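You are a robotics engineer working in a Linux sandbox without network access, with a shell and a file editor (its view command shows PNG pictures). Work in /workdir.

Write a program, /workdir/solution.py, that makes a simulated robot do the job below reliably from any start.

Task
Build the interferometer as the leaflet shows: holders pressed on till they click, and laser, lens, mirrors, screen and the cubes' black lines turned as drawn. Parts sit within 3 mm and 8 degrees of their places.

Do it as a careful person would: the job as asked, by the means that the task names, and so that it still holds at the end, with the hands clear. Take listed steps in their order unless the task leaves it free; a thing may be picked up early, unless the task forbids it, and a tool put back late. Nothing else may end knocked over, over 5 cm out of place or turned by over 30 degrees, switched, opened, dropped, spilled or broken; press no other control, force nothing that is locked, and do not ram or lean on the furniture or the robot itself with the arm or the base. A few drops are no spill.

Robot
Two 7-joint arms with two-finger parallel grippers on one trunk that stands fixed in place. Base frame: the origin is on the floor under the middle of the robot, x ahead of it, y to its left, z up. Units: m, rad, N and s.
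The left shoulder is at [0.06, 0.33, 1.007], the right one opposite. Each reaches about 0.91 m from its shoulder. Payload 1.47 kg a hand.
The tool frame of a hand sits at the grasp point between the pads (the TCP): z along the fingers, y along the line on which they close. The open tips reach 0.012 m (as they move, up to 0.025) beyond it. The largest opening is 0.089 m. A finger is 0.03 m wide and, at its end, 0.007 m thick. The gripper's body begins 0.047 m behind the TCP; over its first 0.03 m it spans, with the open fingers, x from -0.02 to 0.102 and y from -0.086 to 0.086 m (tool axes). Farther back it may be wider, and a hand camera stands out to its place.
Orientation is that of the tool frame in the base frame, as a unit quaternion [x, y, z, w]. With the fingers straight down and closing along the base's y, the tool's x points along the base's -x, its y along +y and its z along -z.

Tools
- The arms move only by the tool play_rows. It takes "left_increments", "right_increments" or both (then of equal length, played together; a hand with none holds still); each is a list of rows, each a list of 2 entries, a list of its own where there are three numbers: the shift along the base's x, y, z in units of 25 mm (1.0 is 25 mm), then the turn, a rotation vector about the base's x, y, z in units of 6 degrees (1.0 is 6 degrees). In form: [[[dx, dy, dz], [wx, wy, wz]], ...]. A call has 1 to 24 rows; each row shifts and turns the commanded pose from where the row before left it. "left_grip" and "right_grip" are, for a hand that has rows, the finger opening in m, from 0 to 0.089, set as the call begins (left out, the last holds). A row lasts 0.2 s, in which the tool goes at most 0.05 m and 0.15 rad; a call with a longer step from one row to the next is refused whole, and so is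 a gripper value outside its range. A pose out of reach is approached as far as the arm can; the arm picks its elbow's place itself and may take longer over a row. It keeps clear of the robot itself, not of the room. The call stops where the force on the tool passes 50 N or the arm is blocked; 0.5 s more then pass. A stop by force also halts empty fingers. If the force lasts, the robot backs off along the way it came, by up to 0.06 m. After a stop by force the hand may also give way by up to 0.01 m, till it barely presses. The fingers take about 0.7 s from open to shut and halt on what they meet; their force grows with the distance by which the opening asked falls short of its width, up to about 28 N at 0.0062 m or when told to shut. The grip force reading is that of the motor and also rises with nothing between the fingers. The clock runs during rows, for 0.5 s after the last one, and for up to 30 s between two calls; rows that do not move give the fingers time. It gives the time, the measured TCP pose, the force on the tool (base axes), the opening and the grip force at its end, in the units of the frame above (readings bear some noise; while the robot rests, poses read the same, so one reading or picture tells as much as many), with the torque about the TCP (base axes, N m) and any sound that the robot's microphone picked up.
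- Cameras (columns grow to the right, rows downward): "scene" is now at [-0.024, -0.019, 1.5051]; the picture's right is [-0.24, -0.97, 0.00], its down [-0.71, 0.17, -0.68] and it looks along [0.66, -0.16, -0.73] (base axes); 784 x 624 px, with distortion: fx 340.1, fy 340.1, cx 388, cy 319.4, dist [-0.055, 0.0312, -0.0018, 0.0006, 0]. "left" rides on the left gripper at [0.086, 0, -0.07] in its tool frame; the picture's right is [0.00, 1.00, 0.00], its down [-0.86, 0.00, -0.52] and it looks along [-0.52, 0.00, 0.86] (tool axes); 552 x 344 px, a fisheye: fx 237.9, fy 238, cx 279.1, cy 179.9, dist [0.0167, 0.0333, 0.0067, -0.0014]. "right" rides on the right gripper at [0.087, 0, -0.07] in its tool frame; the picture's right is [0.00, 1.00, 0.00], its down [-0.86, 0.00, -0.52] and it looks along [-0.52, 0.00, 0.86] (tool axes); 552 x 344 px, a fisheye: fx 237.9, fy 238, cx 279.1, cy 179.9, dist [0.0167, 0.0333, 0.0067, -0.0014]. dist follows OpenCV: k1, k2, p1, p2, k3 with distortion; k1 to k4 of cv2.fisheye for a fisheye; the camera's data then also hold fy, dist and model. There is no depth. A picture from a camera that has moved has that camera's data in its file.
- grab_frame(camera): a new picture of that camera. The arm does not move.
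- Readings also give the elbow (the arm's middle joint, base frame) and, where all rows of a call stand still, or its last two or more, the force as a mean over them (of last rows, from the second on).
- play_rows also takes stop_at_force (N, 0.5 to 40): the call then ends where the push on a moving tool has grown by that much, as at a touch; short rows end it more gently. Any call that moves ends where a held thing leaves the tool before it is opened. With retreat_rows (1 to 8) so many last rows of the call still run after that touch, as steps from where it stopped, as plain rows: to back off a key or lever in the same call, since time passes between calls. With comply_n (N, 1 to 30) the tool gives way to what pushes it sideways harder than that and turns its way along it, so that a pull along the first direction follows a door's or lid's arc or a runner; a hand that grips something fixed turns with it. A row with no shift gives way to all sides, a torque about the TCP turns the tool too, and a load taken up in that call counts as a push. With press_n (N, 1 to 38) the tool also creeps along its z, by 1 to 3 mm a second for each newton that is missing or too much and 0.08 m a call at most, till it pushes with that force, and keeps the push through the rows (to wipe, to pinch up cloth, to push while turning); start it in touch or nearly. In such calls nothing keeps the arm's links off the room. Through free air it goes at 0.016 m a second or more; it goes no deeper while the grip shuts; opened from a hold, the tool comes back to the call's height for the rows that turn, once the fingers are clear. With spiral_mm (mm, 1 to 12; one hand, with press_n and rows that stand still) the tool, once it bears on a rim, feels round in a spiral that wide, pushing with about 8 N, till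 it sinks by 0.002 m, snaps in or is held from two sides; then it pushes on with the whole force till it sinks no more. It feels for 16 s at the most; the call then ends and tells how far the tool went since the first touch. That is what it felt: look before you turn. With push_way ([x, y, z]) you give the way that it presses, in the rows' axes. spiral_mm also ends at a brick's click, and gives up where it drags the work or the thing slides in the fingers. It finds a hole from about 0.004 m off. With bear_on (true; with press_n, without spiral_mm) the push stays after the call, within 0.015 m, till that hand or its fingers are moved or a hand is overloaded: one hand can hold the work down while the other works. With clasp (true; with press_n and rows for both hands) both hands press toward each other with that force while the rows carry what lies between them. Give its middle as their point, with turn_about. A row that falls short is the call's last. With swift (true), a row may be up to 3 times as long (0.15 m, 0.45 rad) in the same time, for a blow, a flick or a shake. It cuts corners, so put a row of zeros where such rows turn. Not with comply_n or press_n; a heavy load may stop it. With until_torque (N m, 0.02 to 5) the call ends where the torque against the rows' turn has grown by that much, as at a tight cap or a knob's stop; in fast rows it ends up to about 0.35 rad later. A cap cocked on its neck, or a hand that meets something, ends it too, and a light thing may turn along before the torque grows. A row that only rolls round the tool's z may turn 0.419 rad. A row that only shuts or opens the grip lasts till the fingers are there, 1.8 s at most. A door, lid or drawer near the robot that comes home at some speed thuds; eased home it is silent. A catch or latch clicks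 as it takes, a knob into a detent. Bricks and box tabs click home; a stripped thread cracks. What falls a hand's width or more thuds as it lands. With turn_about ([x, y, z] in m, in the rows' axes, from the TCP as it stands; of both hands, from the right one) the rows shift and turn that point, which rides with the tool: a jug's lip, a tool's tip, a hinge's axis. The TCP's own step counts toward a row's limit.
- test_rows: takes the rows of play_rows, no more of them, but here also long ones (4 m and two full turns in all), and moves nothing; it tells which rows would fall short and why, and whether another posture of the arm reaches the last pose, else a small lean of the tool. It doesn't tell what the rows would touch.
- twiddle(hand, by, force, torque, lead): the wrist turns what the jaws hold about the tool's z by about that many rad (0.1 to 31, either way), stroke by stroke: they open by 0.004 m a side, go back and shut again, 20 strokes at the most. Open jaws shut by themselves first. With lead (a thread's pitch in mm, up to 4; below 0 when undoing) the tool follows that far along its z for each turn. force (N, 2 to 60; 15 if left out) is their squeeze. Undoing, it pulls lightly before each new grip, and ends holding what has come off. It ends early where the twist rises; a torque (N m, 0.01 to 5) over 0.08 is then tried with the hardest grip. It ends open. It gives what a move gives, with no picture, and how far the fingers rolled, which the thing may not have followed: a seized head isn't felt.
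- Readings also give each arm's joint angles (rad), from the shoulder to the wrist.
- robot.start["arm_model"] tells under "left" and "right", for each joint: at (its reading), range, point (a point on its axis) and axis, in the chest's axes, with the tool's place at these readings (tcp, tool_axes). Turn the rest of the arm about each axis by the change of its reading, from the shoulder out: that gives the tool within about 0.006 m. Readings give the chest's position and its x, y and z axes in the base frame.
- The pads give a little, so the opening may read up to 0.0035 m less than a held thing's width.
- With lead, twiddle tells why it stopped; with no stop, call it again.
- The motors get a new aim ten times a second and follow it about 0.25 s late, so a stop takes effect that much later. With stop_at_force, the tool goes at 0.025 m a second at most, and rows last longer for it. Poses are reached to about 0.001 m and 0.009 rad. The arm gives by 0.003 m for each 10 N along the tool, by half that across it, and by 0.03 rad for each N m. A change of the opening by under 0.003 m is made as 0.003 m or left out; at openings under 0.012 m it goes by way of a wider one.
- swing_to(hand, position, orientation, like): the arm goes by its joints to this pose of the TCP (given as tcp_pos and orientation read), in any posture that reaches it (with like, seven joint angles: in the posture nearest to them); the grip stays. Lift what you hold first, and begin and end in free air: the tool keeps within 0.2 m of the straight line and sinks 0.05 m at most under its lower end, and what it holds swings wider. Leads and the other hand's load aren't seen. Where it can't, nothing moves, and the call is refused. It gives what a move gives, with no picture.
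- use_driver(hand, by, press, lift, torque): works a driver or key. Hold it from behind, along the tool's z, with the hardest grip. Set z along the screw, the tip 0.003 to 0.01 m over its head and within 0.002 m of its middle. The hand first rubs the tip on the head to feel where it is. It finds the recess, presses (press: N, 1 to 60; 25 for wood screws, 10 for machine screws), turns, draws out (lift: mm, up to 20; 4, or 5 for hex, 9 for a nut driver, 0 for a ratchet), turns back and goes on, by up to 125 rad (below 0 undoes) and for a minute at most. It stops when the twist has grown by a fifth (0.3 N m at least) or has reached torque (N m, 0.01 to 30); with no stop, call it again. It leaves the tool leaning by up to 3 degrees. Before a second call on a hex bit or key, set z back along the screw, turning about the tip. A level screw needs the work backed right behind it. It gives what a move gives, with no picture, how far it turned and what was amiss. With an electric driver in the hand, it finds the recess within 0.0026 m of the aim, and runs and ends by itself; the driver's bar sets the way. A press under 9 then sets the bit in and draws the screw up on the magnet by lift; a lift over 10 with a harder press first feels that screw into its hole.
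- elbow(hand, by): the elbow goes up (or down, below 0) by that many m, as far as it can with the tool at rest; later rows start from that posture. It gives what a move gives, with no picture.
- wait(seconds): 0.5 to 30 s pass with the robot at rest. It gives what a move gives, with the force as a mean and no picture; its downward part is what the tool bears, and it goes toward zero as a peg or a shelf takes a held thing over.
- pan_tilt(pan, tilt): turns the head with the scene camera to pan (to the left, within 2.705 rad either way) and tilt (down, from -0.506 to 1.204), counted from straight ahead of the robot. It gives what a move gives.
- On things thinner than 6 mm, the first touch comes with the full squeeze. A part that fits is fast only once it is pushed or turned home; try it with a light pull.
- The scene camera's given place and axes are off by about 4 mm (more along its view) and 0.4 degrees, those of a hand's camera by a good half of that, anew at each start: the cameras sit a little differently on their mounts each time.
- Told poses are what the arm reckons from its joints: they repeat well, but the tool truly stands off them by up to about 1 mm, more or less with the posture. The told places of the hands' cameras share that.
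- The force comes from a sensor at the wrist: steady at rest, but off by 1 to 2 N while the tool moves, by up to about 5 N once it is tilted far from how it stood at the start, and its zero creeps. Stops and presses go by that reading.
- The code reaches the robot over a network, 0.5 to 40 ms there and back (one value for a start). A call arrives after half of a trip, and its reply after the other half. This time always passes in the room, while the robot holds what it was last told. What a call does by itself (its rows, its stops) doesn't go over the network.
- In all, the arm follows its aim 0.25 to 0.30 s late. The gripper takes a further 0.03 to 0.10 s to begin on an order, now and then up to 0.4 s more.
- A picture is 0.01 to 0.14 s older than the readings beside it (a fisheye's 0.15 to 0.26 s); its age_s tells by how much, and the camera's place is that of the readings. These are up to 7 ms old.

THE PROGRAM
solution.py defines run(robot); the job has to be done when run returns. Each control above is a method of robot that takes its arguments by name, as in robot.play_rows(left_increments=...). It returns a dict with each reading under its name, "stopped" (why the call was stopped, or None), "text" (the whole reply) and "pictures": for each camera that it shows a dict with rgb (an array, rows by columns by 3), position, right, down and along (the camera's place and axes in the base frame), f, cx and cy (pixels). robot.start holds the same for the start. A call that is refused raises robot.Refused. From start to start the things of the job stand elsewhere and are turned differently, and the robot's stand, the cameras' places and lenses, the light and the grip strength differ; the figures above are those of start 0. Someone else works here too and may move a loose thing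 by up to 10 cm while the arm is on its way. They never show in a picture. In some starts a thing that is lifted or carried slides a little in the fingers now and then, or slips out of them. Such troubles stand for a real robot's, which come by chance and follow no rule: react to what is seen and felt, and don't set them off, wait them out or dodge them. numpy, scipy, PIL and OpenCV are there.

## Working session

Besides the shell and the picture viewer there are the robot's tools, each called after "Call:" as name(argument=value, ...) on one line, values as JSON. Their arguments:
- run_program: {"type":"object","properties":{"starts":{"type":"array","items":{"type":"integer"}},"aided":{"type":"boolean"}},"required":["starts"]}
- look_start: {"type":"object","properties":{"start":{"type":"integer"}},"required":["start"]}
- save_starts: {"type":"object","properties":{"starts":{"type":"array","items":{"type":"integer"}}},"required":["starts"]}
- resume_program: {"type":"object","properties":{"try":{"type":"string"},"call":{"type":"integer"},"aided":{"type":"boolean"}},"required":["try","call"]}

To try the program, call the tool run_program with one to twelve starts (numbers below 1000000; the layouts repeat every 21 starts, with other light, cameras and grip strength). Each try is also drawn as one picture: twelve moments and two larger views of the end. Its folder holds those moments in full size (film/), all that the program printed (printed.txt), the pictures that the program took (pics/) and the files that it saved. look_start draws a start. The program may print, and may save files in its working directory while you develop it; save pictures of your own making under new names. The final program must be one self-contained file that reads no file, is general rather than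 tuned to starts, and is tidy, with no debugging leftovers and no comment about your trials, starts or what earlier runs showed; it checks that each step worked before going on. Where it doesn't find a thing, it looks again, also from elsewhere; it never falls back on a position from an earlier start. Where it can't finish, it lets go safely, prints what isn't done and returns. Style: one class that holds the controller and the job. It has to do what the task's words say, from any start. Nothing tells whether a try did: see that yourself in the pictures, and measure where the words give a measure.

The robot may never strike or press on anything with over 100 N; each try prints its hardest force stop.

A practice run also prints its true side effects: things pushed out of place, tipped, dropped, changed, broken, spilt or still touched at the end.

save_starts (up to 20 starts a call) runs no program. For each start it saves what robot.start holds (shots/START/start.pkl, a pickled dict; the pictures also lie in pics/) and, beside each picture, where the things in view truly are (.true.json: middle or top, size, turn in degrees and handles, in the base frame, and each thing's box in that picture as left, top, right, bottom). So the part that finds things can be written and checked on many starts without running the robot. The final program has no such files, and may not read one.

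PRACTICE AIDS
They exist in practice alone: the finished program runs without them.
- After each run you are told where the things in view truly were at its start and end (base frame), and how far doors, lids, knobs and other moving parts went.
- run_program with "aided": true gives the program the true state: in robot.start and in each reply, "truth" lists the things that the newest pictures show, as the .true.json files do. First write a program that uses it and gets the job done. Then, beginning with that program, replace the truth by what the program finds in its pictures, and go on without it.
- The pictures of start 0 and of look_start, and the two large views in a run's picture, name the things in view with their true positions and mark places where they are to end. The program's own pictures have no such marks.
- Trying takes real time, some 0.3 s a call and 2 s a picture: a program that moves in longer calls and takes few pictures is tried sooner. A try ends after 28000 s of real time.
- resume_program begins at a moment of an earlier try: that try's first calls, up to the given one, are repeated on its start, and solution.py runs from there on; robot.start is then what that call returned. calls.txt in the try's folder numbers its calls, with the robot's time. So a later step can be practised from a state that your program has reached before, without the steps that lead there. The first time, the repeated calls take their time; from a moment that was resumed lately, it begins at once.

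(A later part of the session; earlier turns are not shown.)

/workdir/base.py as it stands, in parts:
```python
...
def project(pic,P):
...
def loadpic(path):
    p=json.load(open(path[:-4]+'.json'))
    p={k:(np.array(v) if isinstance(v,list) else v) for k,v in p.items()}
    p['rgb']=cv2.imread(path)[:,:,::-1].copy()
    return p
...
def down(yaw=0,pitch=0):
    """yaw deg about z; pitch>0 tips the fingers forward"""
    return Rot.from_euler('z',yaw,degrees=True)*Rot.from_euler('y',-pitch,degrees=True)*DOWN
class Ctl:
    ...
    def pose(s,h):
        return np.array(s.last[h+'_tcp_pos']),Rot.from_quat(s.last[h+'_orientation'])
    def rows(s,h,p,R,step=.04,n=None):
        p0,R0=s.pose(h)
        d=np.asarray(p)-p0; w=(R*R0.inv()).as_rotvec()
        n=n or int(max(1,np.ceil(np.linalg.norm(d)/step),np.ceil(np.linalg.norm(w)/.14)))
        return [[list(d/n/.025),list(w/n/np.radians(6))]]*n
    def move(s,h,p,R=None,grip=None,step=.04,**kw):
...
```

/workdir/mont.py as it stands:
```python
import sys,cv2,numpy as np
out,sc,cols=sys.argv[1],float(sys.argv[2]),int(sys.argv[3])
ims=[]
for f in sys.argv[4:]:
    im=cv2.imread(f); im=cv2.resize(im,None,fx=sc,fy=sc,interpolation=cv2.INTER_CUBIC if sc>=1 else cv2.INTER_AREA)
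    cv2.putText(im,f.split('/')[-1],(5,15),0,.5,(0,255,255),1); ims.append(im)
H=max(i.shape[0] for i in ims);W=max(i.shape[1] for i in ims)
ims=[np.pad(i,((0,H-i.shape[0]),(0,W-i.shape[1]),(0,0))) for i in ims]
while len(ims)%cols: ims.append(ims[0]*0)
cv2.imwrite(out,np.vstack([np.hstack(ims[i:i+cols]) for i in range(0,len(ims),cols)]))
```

View /workdir/v/l1.png

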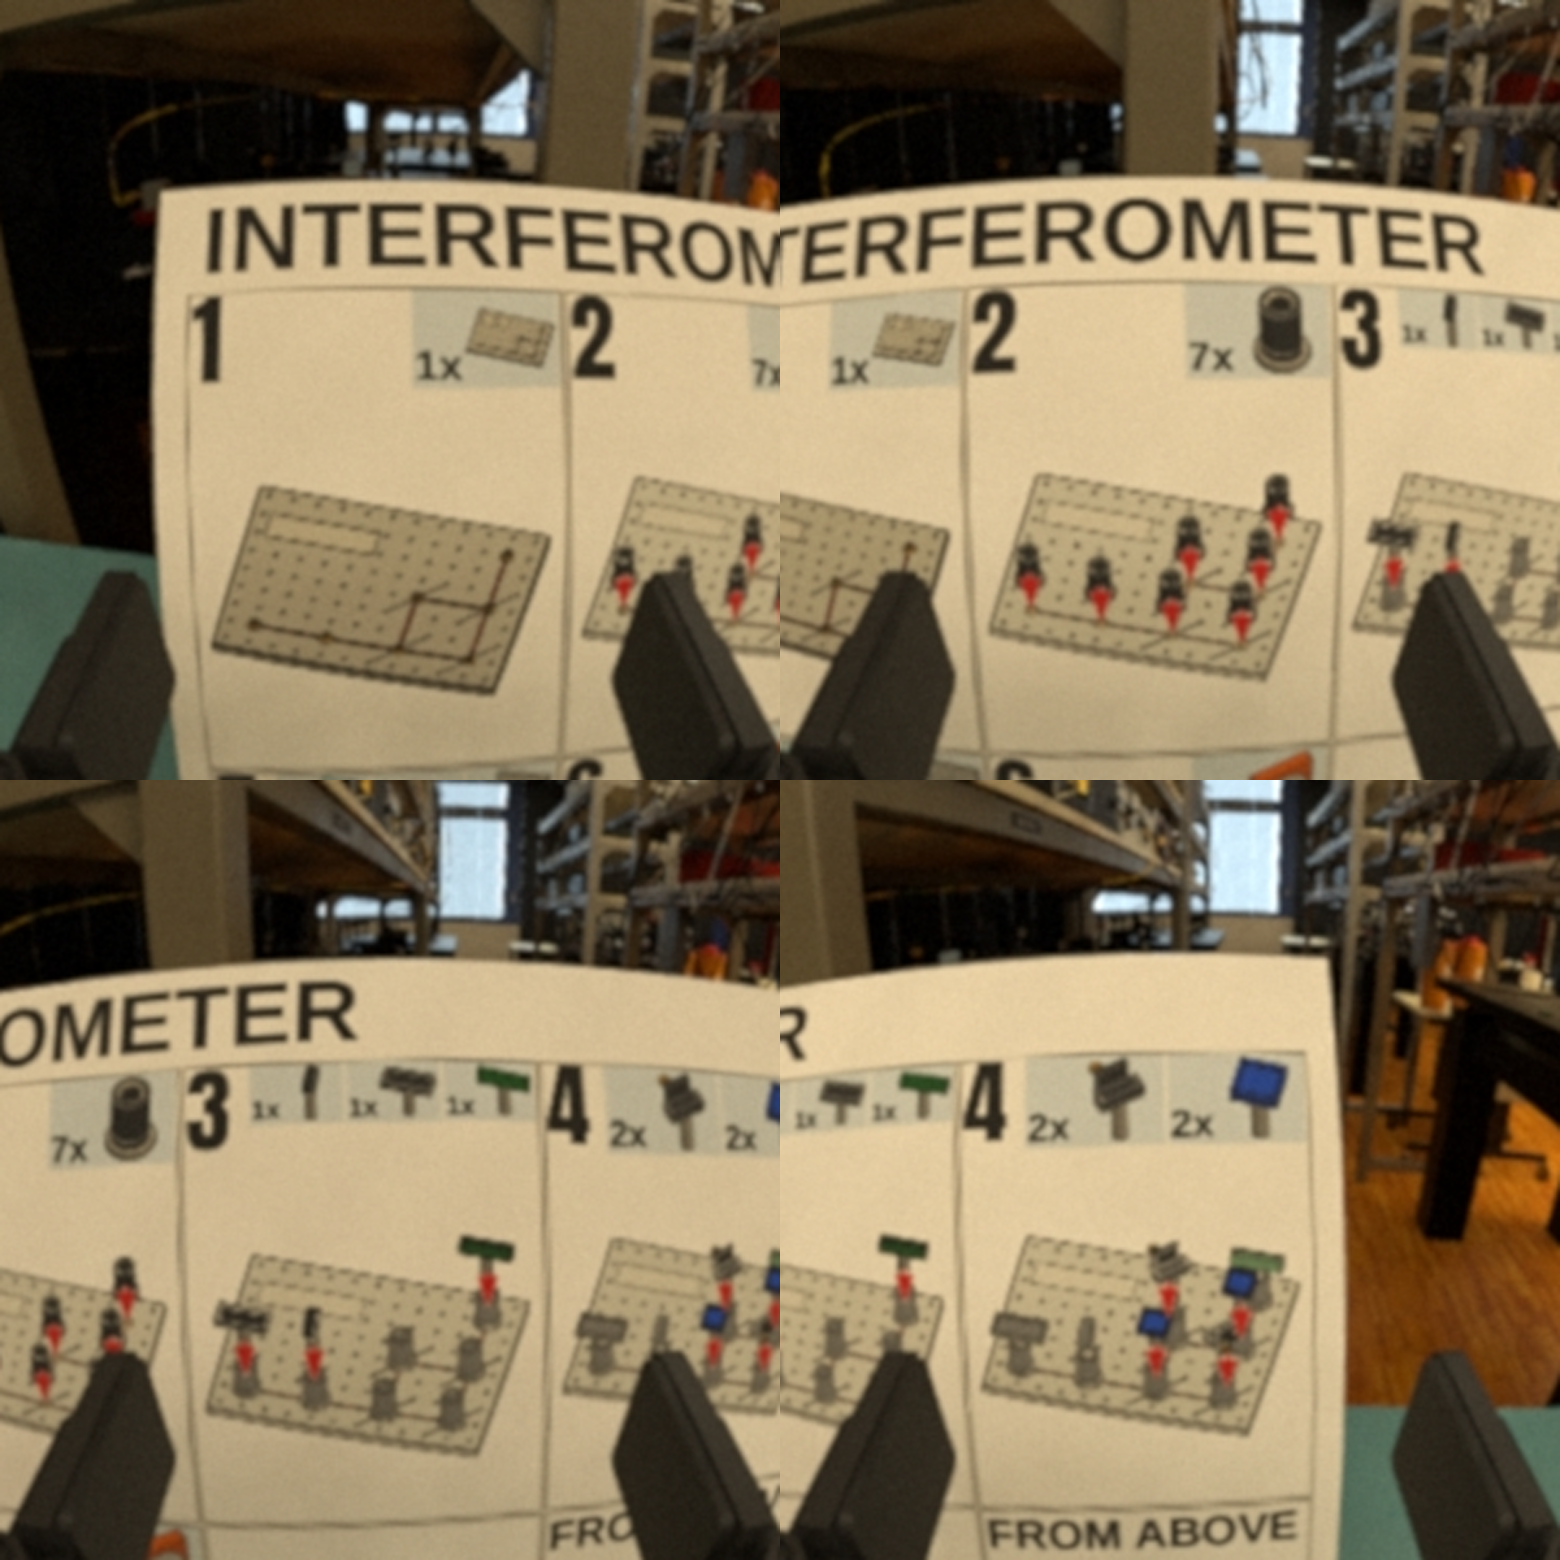

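View /workdir/v/l2.png

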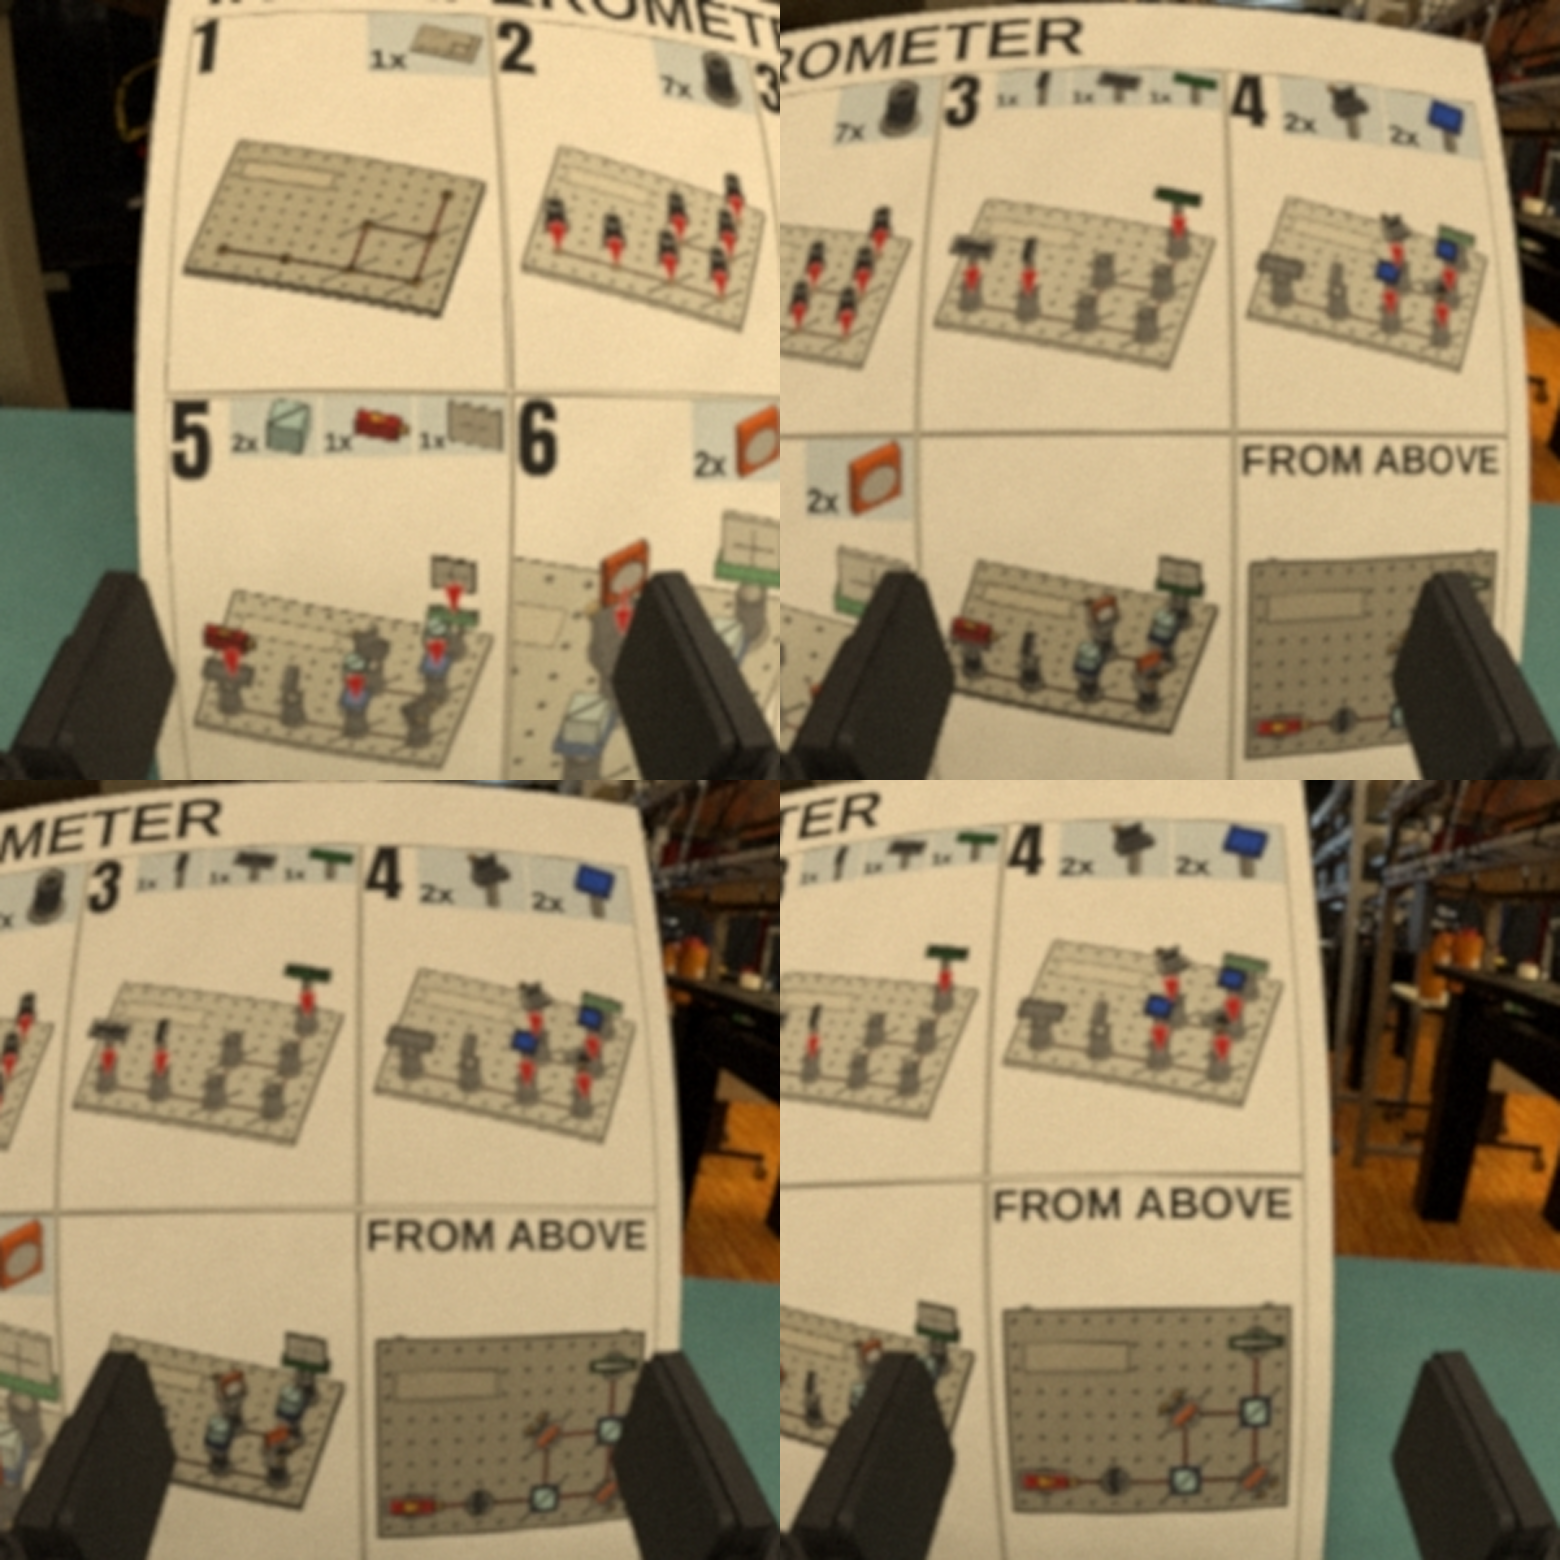

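```bash
cd /workdir; cat > sharp.py <<'E'
from base import *
for s in range(20):
    d=pickle.load(open(f'shots/{s}/start.pkl','rb'))
    o=[]
    for c in('left','right','scene'):
        p=d['pictures'][c]
        g=p['rgb'].astype(np.float32).mean(2)
        a=cv2.GaussianBlur(g,(0,0),.7); b=cv2.GaussianBlur(g,(0,0),2)
        ga=np.hypot(*np.gradient(a)); gb=np.hypot(*np.gradient(b))
        o.append('%s sharp %.2f f %.1f cx %.0f cy %.0f mean %.0f'%(c,np.percentile(ga,99.8)/np.percentile(gb,99.8),p['f'],p['cx'],p['cy'],g.mean()))
    print(s,' | '.join(o))
    p=d['pictures']['right']; R=Rot.from_quat(d['right_orientation'])
    if s<8: print('    ',R.inv().apply(p['position']-d['right_tcp_pos']).round(4),R.inv().apply(p['along']).round(3),p['rgb'].shape,p['dist'],d['pictures']['scene']['position'], d['right_joint angles'], d['left_joint angles'])
E
python3 sharp.py
```

```text
0 left sharp 1.71 f 237.9 cx 279 cy 180 mean 65 | right sharp 1.77 f 237.9 cx 279 cy 180 mean 64 | scene sharp 1.65 f 340.1 cx 388 cy 319 mean 104
     [ 0.087   0.0002 -0.0704] [-0.517  0.     0.856] (344, 552, 3) [ 0.0167  0.0333  0.0067 -0.0014] [-0.024  -0.019   1.5051] [-1.117, -0.785, 0.648, 2.496, 0.456, 1.349, 2.403] [0.812, 0.307, -0.023, 1.447, 0.007, 1.388, -2.354]
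1 left sharp 2.09 f 237.9 cx 279 cy 180 mean 91 | right sharp 2.00 f 237.9 cx 279 cy 180 mean 97 | scene sharp 1.90 f 423.2 cx 388 cy 319 mean 97
     [ 0.0864  0.0005 -0.0709] [-0.515 -0.001  0.857] (344, 552, 3) [ 0.0167  0.0333  0.0067 -0.0014] [-0.0237 -0.018   1.505 ] [-1.166, -0.328, 0.778, 1.922, 0.23, 1.461, 2.702] [0.464, 0.379, 0.255, 1.391, -0.094, 1.384, -2.423]
2 left sharp 2.02 f 237.9 cx 279 cy 180 mean 101 | right sharp 2.05 f 237.9 cx 279 cy 180 mean 97 | scene sharp 1.91 f 376.3 cx 388 cy 319 mean 110
     [ 0.0859  0.0001 -0.0713] [-0.516 -0.001  0.857] (344, 552, 3) [ 0.0167  0.0333  0.0067 -0.0014] [-0.0254 -0.0278  1.5069] [-1.211, -0.41, 0.625, 2.063, 0.239, 1.422, 2.478] [0.726, 0.033, 0.106, 1.735, -0.003, 1.374, -2.309]
3 left sharp 2.01 f 237.9 cx 279 cy 180 mean 95 | right sharp 2.08 f 237.9 cx 279 cy 180 mean 96 | scene sharp 2.04 f 319.4 cx 388 cy 319 mean 111
     [ 0.0859  0.     -0.0714] [-0.517  0.     0.856] (344, 552, 3) [ 0.0167  0.0333  0.0067 -0.0014] [-0.0244 -0.0189  1.5044] [-1.271, -0.536, 0.738, 2.04, 0.349, 1.52, 2.515] [0.698, -0.105, 0.04, 1.817, 0.003, 1.429, -2.405]
4 left sharp 1.91 f 237.9 cx 279 cy 180 mean 78 | right sharp 2.01 f 237.9 cx 279 cy 180 mean 81 | scene sharp 1.79 f 407.0 cx 388 cy 319 mean 102
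     [ 0.086   0.0002 -0.0712] [-0.517 -0.002  0.856] (344, 552, 3) [ 0.0167  0.0333  0.0067 -0.0014] [-0.0268 -0.0287  1.5053] [-1.091, -0.403, 0.51, 2.171, 0.199, 1.332, 2.477] [0.798, 0.049, 0.04, 1.63, -0.002, 1.463, -2.306]
5 left sharp 1.61 f 237.9 cx 279 cy 180 mean 85 | right sharp 2.32 f 237.9 cx 279 cy 180 mean 99 | scene sharp 1.77 f 333.0 cx 388 cy 319 mean 102
     [ 0.0861  0.     -0.0713] [-0.518  0.     0.855] (344, 552, 3) [ 0.0167  0.0333  0.0067 -0.0014] [-0.028  -0.032   1.5056] [-1.278, -0.401, 0.771, 2.161, 0.288, 1.288, 2.512] [0.728, 0.351, 0.115, 1.447, -0.04, 1.346, -2.297]
6 left sharp 2.11 f 237.9 cx 279 cy 180 mean 76 | right sharp 2.12 f 237.9 cx 279 cy 180 mean 110 | scene sharp 1.97 f 411.6 cx 388 cy 319 mean 105
     [ 0.0861  0.0002 -0.0713] [-0.518  0.002  0.855] (344, 552, 3) [ 0.0167  0.0333  0.0067 -0.0014] [-0.0228 -0.0189  1.5068] [-1.288, -0.412, 0.768, 2.204, 0.297, 1.258, 2.482] [0.63, -0.122, 0.091, 1.822, 0.01, 1.442, -2.423]
7 left sharp 2.02 f 237.9 cx 279 cy 180 mean 83 | right sharp 1.83 f 237.9 cx 279 cy 180 mean 79 | scene sharp 1.76 f 322.9 cx 388 cy 319 mean 98
     [ 0.0858  0.0001 -0.071 ] [-0.518 -0.     0.855] (344, 552, 3) [ 0.0167  0.0333  0.0067 -0.0014] [-0.023  -0.0132  1.5047] [-1.283, -0.421, 0.733, 2.124, 0.284, 1.346, 2.482] [0.508, 0.18, 0.222, 1.489, -0.04, 1.477, -2.412]
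8 left sharp 1.83 f 237.9 cx 279 cy 180 mean 78 | right sharp 1.82 f 237.9 cx 279 cy 180 mean 85 | scene sharp 1.82 f 349.1 cx 388 cy 319 mean 117
9 left sharp 2.00 f 237.9 cx 279 cy 180 mean 79 | right sharp 1.97 f 237.9 cx 279 cy 180 mean 93 | scene sharp 1.86 f 333.4 cx 388 cy 319 mean 101
10 left sharp 1.90 f 237.9 cx 279 cy 180 mean 83 | right sharp 1.92 f 237.9 cx 279 cy 180 mean 83 | scene sharp 1.78 f 411.6 cx 388 cy 319 mean 103
11 left sharp 1.82 f 237.9 cx 279 cy 180 mean 83 | right sharp 1.81 f 237.9 cx 279 cy 180 mean 89 | scene sharp 1.85 f 305.4 cx 388 cy 319 mean 98
12 left sharp 2.00 f 237.9 cx 279 cy 180 mean 73 | right sharp 1.92 f 237.9 cx 279 cy 180 mean 83 | scene sharp 1.90 f 400.0 cx 388 cy 319 mean 93
13 left sharp 2.11 f 237.9 cx 279 cy 180 mean 73 | right sharp 2.08 f 237.9 cx 279 cy 180 mean 85 | scene sharp 1.83 f 391.5 cx 388 cy 319 mean 98
14 left sharp 2.11 f 237.9 cx 279 cy 180 mean 79 | right sharp 1.78 f 237.9 cx 279 cy 180 mean 113 | scene sharp 1.90 f 351.3 cx 388 cy 319 mean 105
15 left sharp 2.19 f 237.9 cx 279 cy 180 mean 82 | right sharp 2.03 f 237.9 cx 279 cy 180 mean 78 | scene sharp 1.72 f 348.2 cx 388 cy 319 mean 100
16 left sharp 1.91 f 237.9 cx 279 cy 180 mean 76 | right sharp 2.06 f 237.9 cx 279 cy 180 mean 73 | scene sharp 1.86 f 388.1 cx 388 cy 319 mean 96
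17 left sharp 1.94 f 237.9 cx 279 cy 180 mean 82 | right sharp 1.82 f 237.9 cx 279 cy 180 mean 82 | scene sharp 1.81 f 373.8 cx 388 cy 319 mean 102
18 left sharp 1.88 f 237.9 cx 279 cy 180 mean 70 | right sharp 1.96 f 237.9 cx 279 cy 180 mean 92 | scene sharp 2.01 f 338.6 cx 388 cy 319 mean 96
19 left sharp 1.85 f 237.9 cx 279 cy 180 mean 67 | right sharp 1.45 f 237.9 cx 279 cy 180 mean 80 | scene sharp 1.79 f 362.3 cx 388 cy 319 mean 79
```

```bash
cd /workdir; cat >> base.py <<'E'
class Kin:
    def __init__(s,start,h):
        m=start['arm_model'][h]; c=np.array(start['chest position'])
        s.at=np.array(m['at']); s.rng=np.array(m['range']); s.pt=np.array(m['point'])+c
        s.ax=np.array(m['axis']); s.ax/=np.linalg.norm(s.ax,axis=1)[:,None]
        s.tcp=np.array(m['tcp'])+c; s.R0=Rot.from_matrix(np.array(m['tool_axes']).T).as_matrix()
    def fk(s,q):
        R=np.eye(3);t=np.zeros(3);A=[];P=[]
        for i in range(7):
            A.append(R@s.ax[i]);P.append(R@s.pt[i]+t)
            r=cv2.Rodrigues(s.ax[i]*(q[i]-s.at[i]))[0]
            t=t+R@(s.pt[i]-r@s.pt[i]);R=R@r
        p=R@s.tcp+t;A=np.array(A);P=np.array(P)
        return p,R@s.R0,np.r_[np.cross(A,p-P).T,A.T],P
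    def ik(s,p,R,q,it=60,bias=.2):
        q=np.array(q,float);R=R.as_matrix()
        for k in range(it):
            a,B,J,_=s.fk(q); e=np.r_[p-a,cv2.Rodrigues(R@B.T)[0].ravel()*.3]; J[3:]*=.3
            Ji=J.T@np.linalg.inv(J@J.T+1e-4*np.eye(6))
            dq=Ji@e
            if k<it-15: dq+=(np.eye(7)-Ji@J)@(-bias*q*np.array([0,0,1,0,.3,0,0]))
            q+=dq*min(1,.3/np.abs(dq).max())
            q[6]=(q[6]+np.pi)%(2*np.pi)-np.pi
            q[:6]=np.clip(q[:6],s.rng[:6,0],s.rng[:6,1])
        return q,np.linalg.norm(e)
E
python3 -c "
from base import *
d=pickle.load(open('shots/5/start.pkl','rb'))
k=Kin(d,'right')
print(k.fk([-2.056, -0.649, 2.059, 1.838, 0.969, 0.49, 2.651])[0])
for p in ([.6,-.3,.85],[.75,-.3,.85],[.82,-.3,.85],[.58,.07,.85],[.8,-.05,.85]):
  for yaw,pit in((180,0),(90,0),(270,0),(0,0),(180,-25),(0,25)):
    q,e=k.ik(np.array(p),down(yaw,pit),[0,0,0,1.6,0,1.3,0]); print(p,yaw,pit,q.round(2),round(e,4))
"

```

```text
[ 0.72016831 -0.25013181  0.95030351]
[0.6, -0.3, 0.85] 180 0 [ 0.06  0.37  0.    1.91 -0.    0.86  0.06] 0.0
[0.6, -0.3, 0.85] 90 0 [ 0.06  0.37 -0.    1.91  0.    0.86  1.63] 0.0
[0.6, -0.3, 0.85] 270 0 [ 0.05  0.37  0.    1.91 -0.    0.86 -1.51] 0.0
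[0.6, -0.3, 0.85] 0 0 [ 0.06  0.37 -0.    1.91  0.    0.86 -3.09] 0.0
[0.6, -0.3, 0.85] 180 -25 [ 0.08  0.21 -0.03  2.34 -0.1   0.16  0.15] 0.0
[0.6, -0.3, 0.85] 0 25 [ 0.08  0.21 -0.03  2.34 -0.1   0.16 -3.  ] 0.0
[0.75, -0.3, 0.85] 180 0 [ 0.04  0.93  0.    0.99 -0.    1.22  0.04] 0.0
[0.75, -0.3, 0.85] 90 0 [ 0.04  0.93 -0.    0.99  0.    1.22  1.61] 0.0
[0.75, -0.3, 0.85] 270 0 [ 0.04  0.93  0.    0.99 -0.    1.22 -1.53] 0.0
[0.75, -0.3, 0.85] 0 0 [ 0.05  0.93 -0.    0.99  0.    1.22 -3.1 ] 0.0
[0.75, -0.3, 0.85] 180 -25 [ 0.06  0.62 -0.01  1.69 -0.03  0.39  0.08] 0.0
[0.75, -0.3, 0.85] 0 25 [ 0.07  0.62 -0.03  1.69 -0.01  0.39 -3.08] 0.0
[0.82, -0.3, 0.85] 180 0 [ 0.04  1.15  0.    0.62 -0.    1.35  0.04] 0.0369
[0.82, -0.3, 0.85] 90 0 [ 0.04  1.24 -0.    0.45  0.    1.43  1.61] 0.0391
[0.82, -0.3, 0.85] 270 0 [ 0.04  1.19  0.    0.54 -0.    1.39 -1.53] 0.0386
[0.82, -0.3, 0.85] 0 0 [ 0.04  1.33 -0.01  0.27  0.01  1.51 -3.1 ] 0.0389
[0.82, -0.3, 0.85] 180 -25 [ 0.05  0.86 -0.01  1.27 -0.02  0.57  0.06] 0.0
[0.82, -0.3, 0.85] 0 25 [ 0.06  0.86 -0.02  1.27 -0.01  0.57 -3.09] 0.0
[0.58, 0.07, 0.85] 180 0 [ 0.65  0.76  0.    1.28 -0.    1.1   0.66] 0.0
[0.58, 0.07, 0.85] 90 0 [ 0.65  0.76  0.    1.28 -0.    1.1   2.23] 0.0
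[0.58, 0.07, 0.85] 270 0 [ 0.65  0.76  0.    1.28 -0.    1.1  -0.91] 0.0
[0.58, 0.07, 0.85] 0 0 [ 0.66  0.76  0.    1.28 -0.    1.1  -2.49] 0.0
[0.58, 0.07, 0.85] 180 -25 [ 0.8   0.56 -0.1   1.74 -0.44  0.55  1.06] 0.0
[0.58, 0.07, 0.85] 0 25 [ 0.8   0.56 -0.11  1.74 -0.44  0.55 -2.08] 0.0
[0.8, -0.05, 0.85] 180 0 [ 0.36  1.29  0.    0.38 -0.    1.4   0.36] 0.0623
[0.8, -0.05, 0.85] 90 0 [ 0.36  1.14 -0.    0.64  0.    1.31  1.93] 0.062
[0.8, -0.05, 0.85] 270 0 [ 0.36  1.38  0.01  0.2  -0.01  1.52 -1.21] 0.064
[0.8, -0.05, 0.85] 0 0 [ 0.36  1.31 -0.01  0.32  0.01  1.46 -2.78] 0.0657
[0.8, -0.05, 0.85] 180 -25 [ 0.43  1.04 -0.06  0.93 -0.17  0.77  0.51] 0.0
[0.8, -0.05, 0.85] 0 25 [ 0.43  1.04 -0.07  0.93 -0.16  0.77 -2.64] 0.0/workdir/base.py:92: RuntimeWarning: divide by zero encountered in scalar divide
  q+=dq*min(1,.3/np.abs(dq).max())
```

```bash
cd /workdir; cat > survey.py <<'E'
CAMP=np.array([.086,0,-.071]); CAMA=np.array([-.517,0,.856])
def view(c,k,T,az,lean,d,side=0,name=''):
    """camera looks toward azimuth az (deg); lean = forward tilt of the fingers away from the shoulder"""
    T=np.array(T,float); rad=np.degrees(np.arctan2(T[1]+.33,T[0]-.06))
    for ex in (0,10,20,30,40):
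        R=Rot.from_rotvec(-np.radians(ex)*np.array([-np.sin(np.radians(rad)),np.cos(np.radians(rad)),0]))*down(az,lean)
        al=R.apply(Rot.from_euler('y',side,degrees=True).apply(CAMA))
        p=T-al*d-R.apply(CAMP)
        q,e=k.ik(p,R,[0,0,0,1.6,0,1.3,0]); hi=np.r_[p[:2],max(p[2],.93)]
        q2,e2=k.ik(hi,R,q)
        if max(e,e2)<1e-3 and q2[3]>.45: break
    else: print('no',name); return
    p0,R0=c.pose('right')
    if p0[2]<.925: c.move('right',np.r_[p0[:2],.93])
    q2[6]=np.clip(q2[6],-3,3)
    try: c.last=c.r.swing_to(hand='right',position=list(hi),orientation=list(R.as_quat()),like=list(q2))
    except Exception as ex: print('refused',name,ex); return
    c.last=c.r.play_rows(right_increments=c.rows('right',p,R)+[[[0,0,0],[0,0,0]]]*2)
    print(name,az,lean,ex,np.round(p,3),c.last['stopped'])
    c.r.grab_frame(camera='right')
E
cat base.py survey.py > solution.py; cat >> solution.py <<'E'
def run(robot):
    c=Ctl(robot); k=Kin(robot.start,'right')
    c.move('left',[.3,.45,1.1],down())
    for az in (170,80,260): view(c,k,[.671,-.311,.755],az,0,.25,name='board')
    view(c,k,[.64,-.37,.755],170,0,.12,name='stud')
    view(c,k,[.64,-.37,.755],80,25,.13,name='stud')
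    for name,T,azs in (('holder',[.515,-.491,.775],(170,80)),('laser',[.485,-.361,.76],(170,80,260)),('cube',[.517,-.278,.76],(170,80)),
        ('mirror',[.503,-.639,.775],(170,80,260,15)),('screen',[.632,-.656,.785],(170,80,15)),
        ('clip',[.575,.015,.80],(170,80,260,-10)),('table',[.563,-.075,.80],(170,80,260,-10)),('mount',[.644,-.085,.81],(170,80,260,-10)),
        ('lens',[.705,-.093,.81],(80,260,-10)),('cradle',[.717,-.004,.80],(170,80,260,-10))):
        view(c,k,T,azs[0],0,.115,side=25,name=name)
        for az in azs: view(c,k,T,az,20,.14,side=10,name=name)
E
```

```text
(no output)
```

Call:
run_program(starts=[5])

```text
start 5: the program ran to its end; ended at 254 s after 192 calls; force stops 0; side effects: none; picture: runs/005_start5/film.png
truly, at the start (base frame, m): breadboard middle [0.671, -0.311, 0.752], turned -103.0 degrees; laser cradle middle [0.717, -0.004, 0.773], turned -98.0 degrees; lens post middle [0.705, -0.093, 0.785], turned -98.0 degrees; cube table middle [0.563, -0.075, 0.773], turned -98.0 degrees; kinematic mount middle [0.644, -0.085, 0.783], turned -98.0 degrees; kinematic mount middle [0.656, 0.004, 0.783], turned -98.0 degrees; cube table middle [0.777, -0.103, 0.773], turned -98.0 degrees; screen clip middle [0.575, 0.015, 0.775], turned -98.0 degrees; laser module middle [0.485, -0.361, 0.752], turned -99.0 degrees; beam splitter cube middle [0.516, -0.145, 0.752], turned -106.0 degrees; mirror slide middle [0.503, -0.639, 0.763], turned -98.0 degrees; beam splitter cube middle [0.517, -0.278, 0.752], turned -107.0 degrees; mirror slide middle [0.568, -0.647, 0.763], turned -98.0 degrees; viewing screen middle [0.632, -0.656, 0.77], turned -98.0 degrees; click-on post holder middle [0.515, -0.491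, 0.761], turned -116.0 degrees; click-on post holder middle [0.568, -0.509, 0.761], turned -93.0 degrees
truly, at the end (base frame, m): breadboard middle [0.671, -0.311, 0.752], turned -103.0 degrees; laser cradle middle [0.717, -0.004, 0.773], turned -98.0 degrees; lens post middle [0.705, -0.093, 0.785], turned -98.0 degrees; cube table middle [0.563, -0.075, 0.773], turned -98.0 degrees; kinematic mount middle [0.644, -0.085, 0.783], turned -98.0 degrees; kinematic mount middle [0.656, 0.004, 0.783], turned -98.0 degrees; cube table middle [0.777, -0.103, 0.773], turned -98.0 degrees; screen clip middle [0.575, 0.015, 0.775], turned -98.0 degrees; laser module middle [0.485, -0.361, 0.752], turned -99.0 degrees; beam splitter cube middle [0.516, -0.145, 0.752], turned -106.0 degrees; mirror slide middle [0.503, -0.639, 0.763], turned -98.0 degrees; beam splitter cube middle [0.517, -0.278, 0.752], turned -107.0 degrees; mirror slide middle [0.568, -0.647, 0.763], turned -98.0 degrees; viewing screen middle [0.632, -0.656, 0.77], turned -98.0 degrees; click-on post holder middle [0.515, -0.491, 0.761], turned -116.0 degrees; click-on post holder middle [0.568, -0.509, 0.761], turned -93.0 degrees
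0.01 -0.11 -0.  ] F [0.0, 0.4, 0.2] w 0.0887 None q [0.328, 1.025, 0.031, 0.569, 0.148, 1.85, 0.543] pics []
mount 80 20 0 [ 0.646 -0.072  0.878] None
right -> [ 0.6452 -0.0727  0.93  ] err mm [0.3 0.7 0.2] deg [0. 0. 0.] F [-0.2, 0.6, 0.3] w 0.0887 None q [0.288, 0.483, 0.045, 1.564, 0.349, 0.951, 1.887] pics []
mount 260 20 0 [ 0.642 -0.098  0.878] None
right -> [ 0.6414 -0.0984  0.93  ] err mm [ 0.4  0.2 -0.7] deg [0. 0. 0.] F [-0.1, 0.1, -0.5] w 0.0887 None q [0.506, 0.817, -0.038, 0.953, -0.248, 1.59, -0.897] pics []
mount -10 20 0 [ 0.657 -0.087  0.878] None
right -> [ 0.6562 -0.087   0.93  ] err mm [ 0.3 -0.5  0.8] deg [ 0.02 -0.   -0.11] F [0.1, -0.1, 0.5] w 0.0887 None q [0.424, 0.422, 0.016, 1.686, -0.297, 0.766, -2.342] pics []
lens 80 0 10 [ 0.71  -0.023  0.859] None
right -> [ 0.7104 -0.0227  0.93  ] err mm [-0.4  0.3 -0.2] deg [0. 0. 0.] F [-0.3, 0.5, -0.5] w 0.0887 None q [0.469, 0.824, -0.04, 0.993, 0.012, 1.152, 2.182] pics []
lens 80 20 0 [ 0.707 -0.08   0.878] None
right -> [ 0.707  -0.0806  0.93  ] err mm [-0.1  0.6  0. ] deg [-0.07  0.09  0.01] F [-0.2, 0.2, -0.6] w 0.0887 None q [0.241, 0.709, 0.054, 1.204, 0.314, 1.094, 1.904] pics []
lens 260 20 10 [ 0.692 -0.11   0.876] None
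right -> [ 0.6913 -0.11    0.93  ] err mm [0.1 0.1 0.2] deg [ 0.07 -0.09  0.02] F [0.1, 0.4, 0.2] w 0.0887 None q [0.447, 0.794, -0.014, 1.016, -0.297, 1.374, -0.867] pics []
lens -10 20 0 [ 0.718 -0.095  0.878] None
right -> [ 0.7176 -0.095   0.93  ] err mm [ 0.  -0.2  0.4] deg [-0.01  0.11  0.11] F [0.1, 0.4, 0.0] w 0.0887 None q [0.391, 0.611, 0.0, 1.395, -0.25, 0.855, -2.44] pics []
cradle 170 0 0 [0.644 0.009 0.843] None
right -> [0.6441 0.0084 0.93  ] err mm [0.7 0.1 0.4] deg [-0.01 -0.11 -0.  ] F [-0.1, 0.1, 0.3] w 0.0887 None q [0.532, 0.808, -0.012, 0.97, 0.01, 1.361, 0.693] pics []
cradle 170 20 20 [ 0.684 -0.012  0.86 ] None
right -> [ 0.6835 -0.0123  0.93  ] err mm [ 0.1 -0.5 -0.2] deg [0. 0. 0.] F [0.2, 0.6, -0.7] w 0.0887 None q [0.368, 0.878, 0.073, 0.878, 0.154, 1.337, 0.52] pics []
cradle 80 20 0 [0.719 0.009 0.868] None
right -> [0.719  0.0092 0.93  ] err mm [-0.1  0.1 -0.1] deg [-0.09 -0.07 -0.02] F [0.0, 0.5, -0.4] w 0.0887 None q [0.363, 0.948, 0.063, 0.803, 0.253, 1.215, 2.072] pics []
cradle 260 20 20 [ 0.694 -0.027  0.861] None
right -> [ 0.694  -0.0268  0.93  ] err mm [ 0.7  0.3 -0.6] deg [0. 0. 0.] F [0.3, 0.2, 0.0] w 0.0887 None q [0.564, 0.808, -0.052, 1.026, -0.269, 1.208, -0.735] pics []
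cradle -10 20 0 [ 0.73  -0.006  0.868] None
```

```bash
cd /workdir; grep -v "^right\|^left" runs/005_start5/printed.txt > /tmp/names; ls runs/005_start5/pics/*right.png | tail -n +2 | paste - /tmp/names | cut -c22-; F=($(ls runs/005_start5/pics/*right.png | tail -n +2)); python3 mont.py v/a.png 1.6 2 ${F[@]:0:6}
```

```text
005_right.png	board 170 0 0 [ 0.714 -0.319  0.898] None
010_right.png	board 80 0 0 [ 0.663 -0.354  0.898] None
015_right.png	board 260 0 0 [ 0.679 -0.268  0.898] None
020_right.png	stud 170 0 0 [ 0.616 -0.366  0.787] None
025_right.png	solution.py:92: RuntimeWarning: divide by zero encountered in scalar divide
030_right.png	  q+=dq*min(1,.3/np.abs(dq).max())
034_right.png	stud 80 25 0 [ 0.64  -0.37   0.799] None
039_right.png	holder 170 0 0 [ 0.442 -0.478  0.818] None
044_right.png	holder 170 20 0 [ 0.502 -0.489  0.843] None
049_right.png	holder 80 20 0 [ 0.517 -0.478  0.843] None
053_right.png	laser 170 0 0 [ 0.412 -0.348  0.803] None
059_right.png	laser 170 20 0 [ 0.472 -0.359  0.828] None
064_right.png	laser 80 20 0 [ 0.487 -0.348  0.828] None
068_right.png	laser 260 20 0 [ 0.483 -0.374  0.828] None
073_right.png	cube 170 0 0 [ 0.444 -0.265  0.803] None
078_right.png	cube 170 20 0 [ 0.504 -0.276  0.828] None
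083_right.png	cube 80 20 0 [ 0.519 -0.265  0.828] None
087_right.png	mirror 170 0 0 [ 0.43  -0.626  0.818] None
093_right.png	mirror 170 20 0 [ 0.49  -0.637  0.843] None
098_right.png	mirror 80 20 0 [ 0.505 -0.626  0.843] None
103_right.png	mirror 260 20 0 [ 0.501 -0.652  0.843] None
107_right.png	mirror 15 20 0 [ 0.516 -0.636  0.843] None
112_right.png	screen 170 0 0 [ 0.559 -0.643  0.828] None
117_right.png	screen 170 20 10 [ 0.609 -0.648  0.85 ] None
121_right.png	screen 80 20 0 [ 0.634 -0.643  0.853] None
126_right.png	screen 15 20 0 [ 0.645 -0.653  0.853] None
131_right.png	clip 170 0 0 [0.502 0.028 0.843] None
135_right.png	clip 170 20 0 [0.562 0.017 0.868] None
140_right.png	clip 80 20 0 [0.577 0.028 0.868] None
144_right.png	clip 260 20 0 [0.573 0.002 0.868] None
149_right.png	clip -10 20 0 [0.588 0.013 0.868] None
153_right.png	table 170 0 0 [ 0.49  -0.062  0.843] None
158_right.png	table 170 20 0 [ 0.55  -0.073  0.868] None
163_right.png	table 80 20 0 [ 0.565 -0.062  0.868] None
167_right.png	table 260 20 0 [ 0.561 -0.088  0.868] None
172_right.png	table -10 20 0 [ 0.576 -0.077  0.868] None
176_right.png	mount 170 0 0 [ 0.571 -0.072  0.853] None
181_right.png	mount 170 20 0 [ 0.631 -0.083  0.878] None
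185_right.png	mount 80 20 0 [ 0.646 -0.072  0.878] None
190_right.png	mount 260 20 0 [ 0.642 -0.098  0.878] None
194_right.png	mount -10 20 0 [ 0.657 -0.087  0.878] None
198_right.png	lens 80 0 10 [ 0.71  -0.023  0.859] None
203_right.png	lens 80 20 0 [ 0.707 -0.08   0.878] None
207_right.png	lens 260 20 10 [ 0.692 -0.11   0.876] None
212_right.png	lens -10 20 0 [ 0.718 -0.095  0.878] None
216_right.png	cradle 170 0 0 [0.644 0.009 0.843] None
221_right.png	cradle 170 20 20 [ 0.684 -0.012  0.86 ] None
225_right.png	cradle 80 20 0 [0.719 0.009 0.868] None
.694 -0.027  0.861] None
73  -0.006  0.868] None
```

View /workdir/v/a.png

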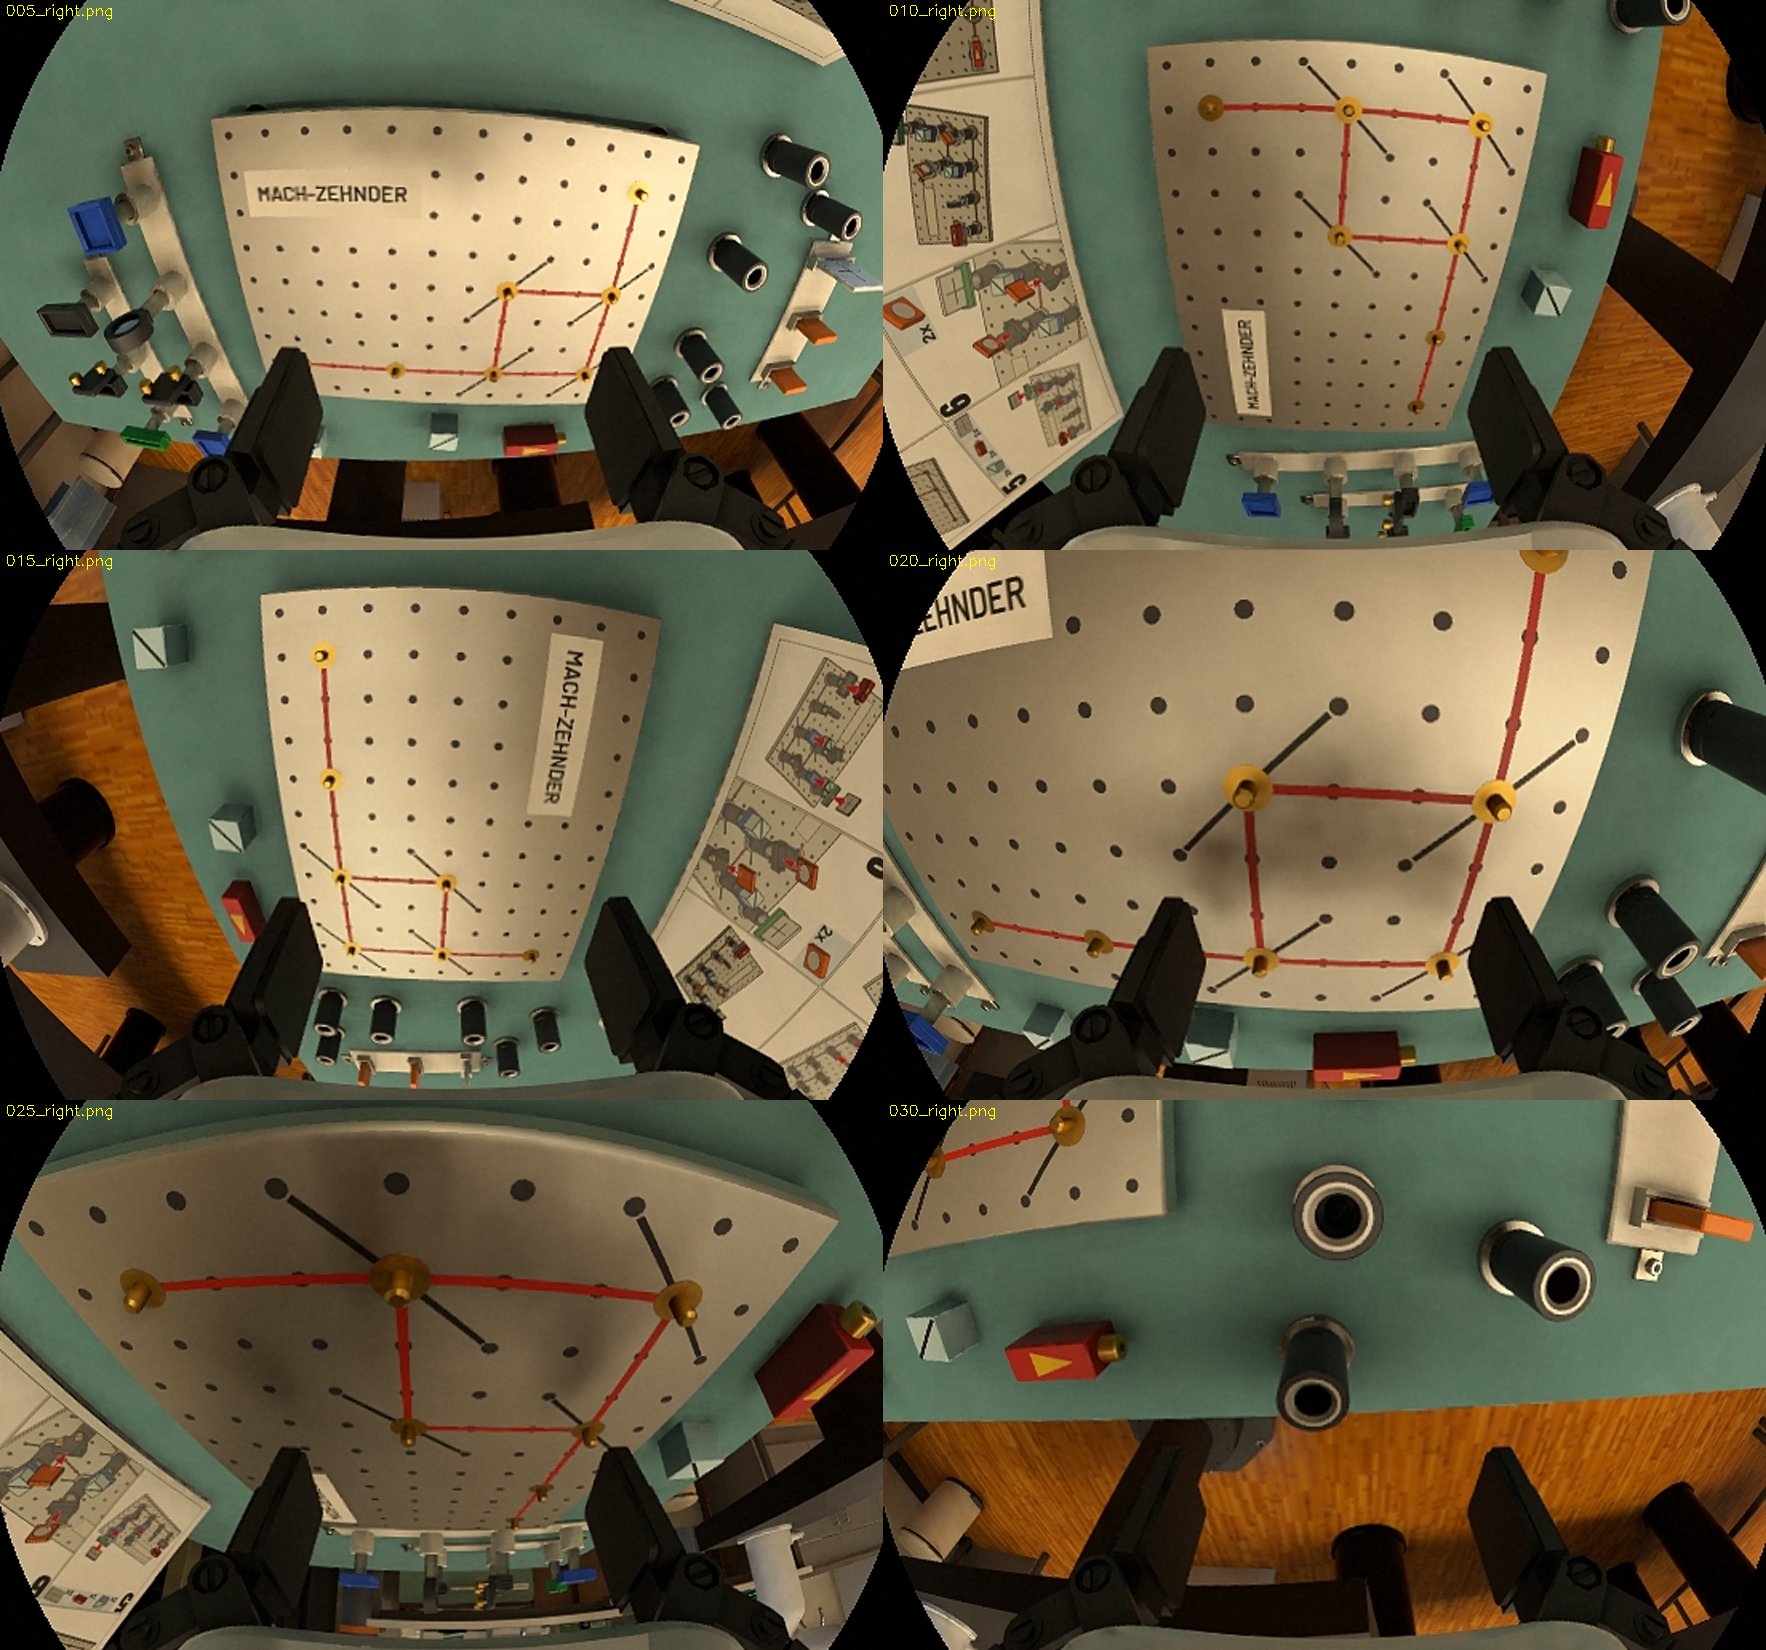

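```bash
cd /workdir; cat > crop.py <<'E'
from base import *
import sys,glob
def persp(pic,T,half=.04,n=420,upv=(0,0,1)):
    """a pinhole view from the picture's place toward T"""
    T=np.array(T,float); a=T-pic['position']; d=np.linalg.norm(a); a/=d
    r=np.cross(a,upv) if abs(a@np.array(upv))<.97 else pic['right']-a*(a@pic['right']); r/=np.linalg.norm(r); dn=np.cross(a,r)
    g=np.linspace(-half,half,n); P=T+g[None,:,None]*r+g[:,None,None]*dn
    uv=project(pic,P).astype(np.float32)
    im=cv2.remap(pic['rgb'],uv[...,0],uv[...,1],cv2.INTER_CUBIC)
    return (255*(im/255.)**.65).astype(np.uint8)[:,:,::-1].copy()
def grid(ims,cols,out):
    ims=list(ims)
    while len(ims)%cols: ims.append(ims[0]*0)
    cv2.imwrite(out,np.vstack([np.hstack(ims[i:i+cols]) for i in range(0,len(ims),cols)]))
F=sorted(glob.glob('runs/005_start5/pics/*right.png'))[1:]
S={'holder':([.515,-.491,.765],5,8),'laser':([.485,-.361,.755],8,12),'cube':([.517,-.278,.755],12,15),'mirror':([.503,-.639,.762],15,20),'screen':([.632,-.656,.77],20,24),
'clip':([.575,.015,.79],24,29),'table':([.563,-.075,.79],29,34),'mount':([.644,-.085,.80],34,39),'lens':([.705,-.093,.80],39,43),'cradle':([.717,-.004,.79],43,48)}
if __name__=='__main__':
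    ims=[]
    for n in sys.argv[1:]:
        T,a,b=S[n]
        for f in F[a:b]:
            im=persp(loadpic(f),T); cv2.putText(im,f[-13:-10],(5,15),0,.5,(0,255,255),1); ims.append(im)
    grid(ims,4,'v/a.png')
E
python3 crop.py holder laser cube mirror; cp v/a.png v/b.png;  python3 crop.py screen clip table; cp v/a.png v/c.png; python3 crop.py mount lens cradle
```

```text
(no output)
```

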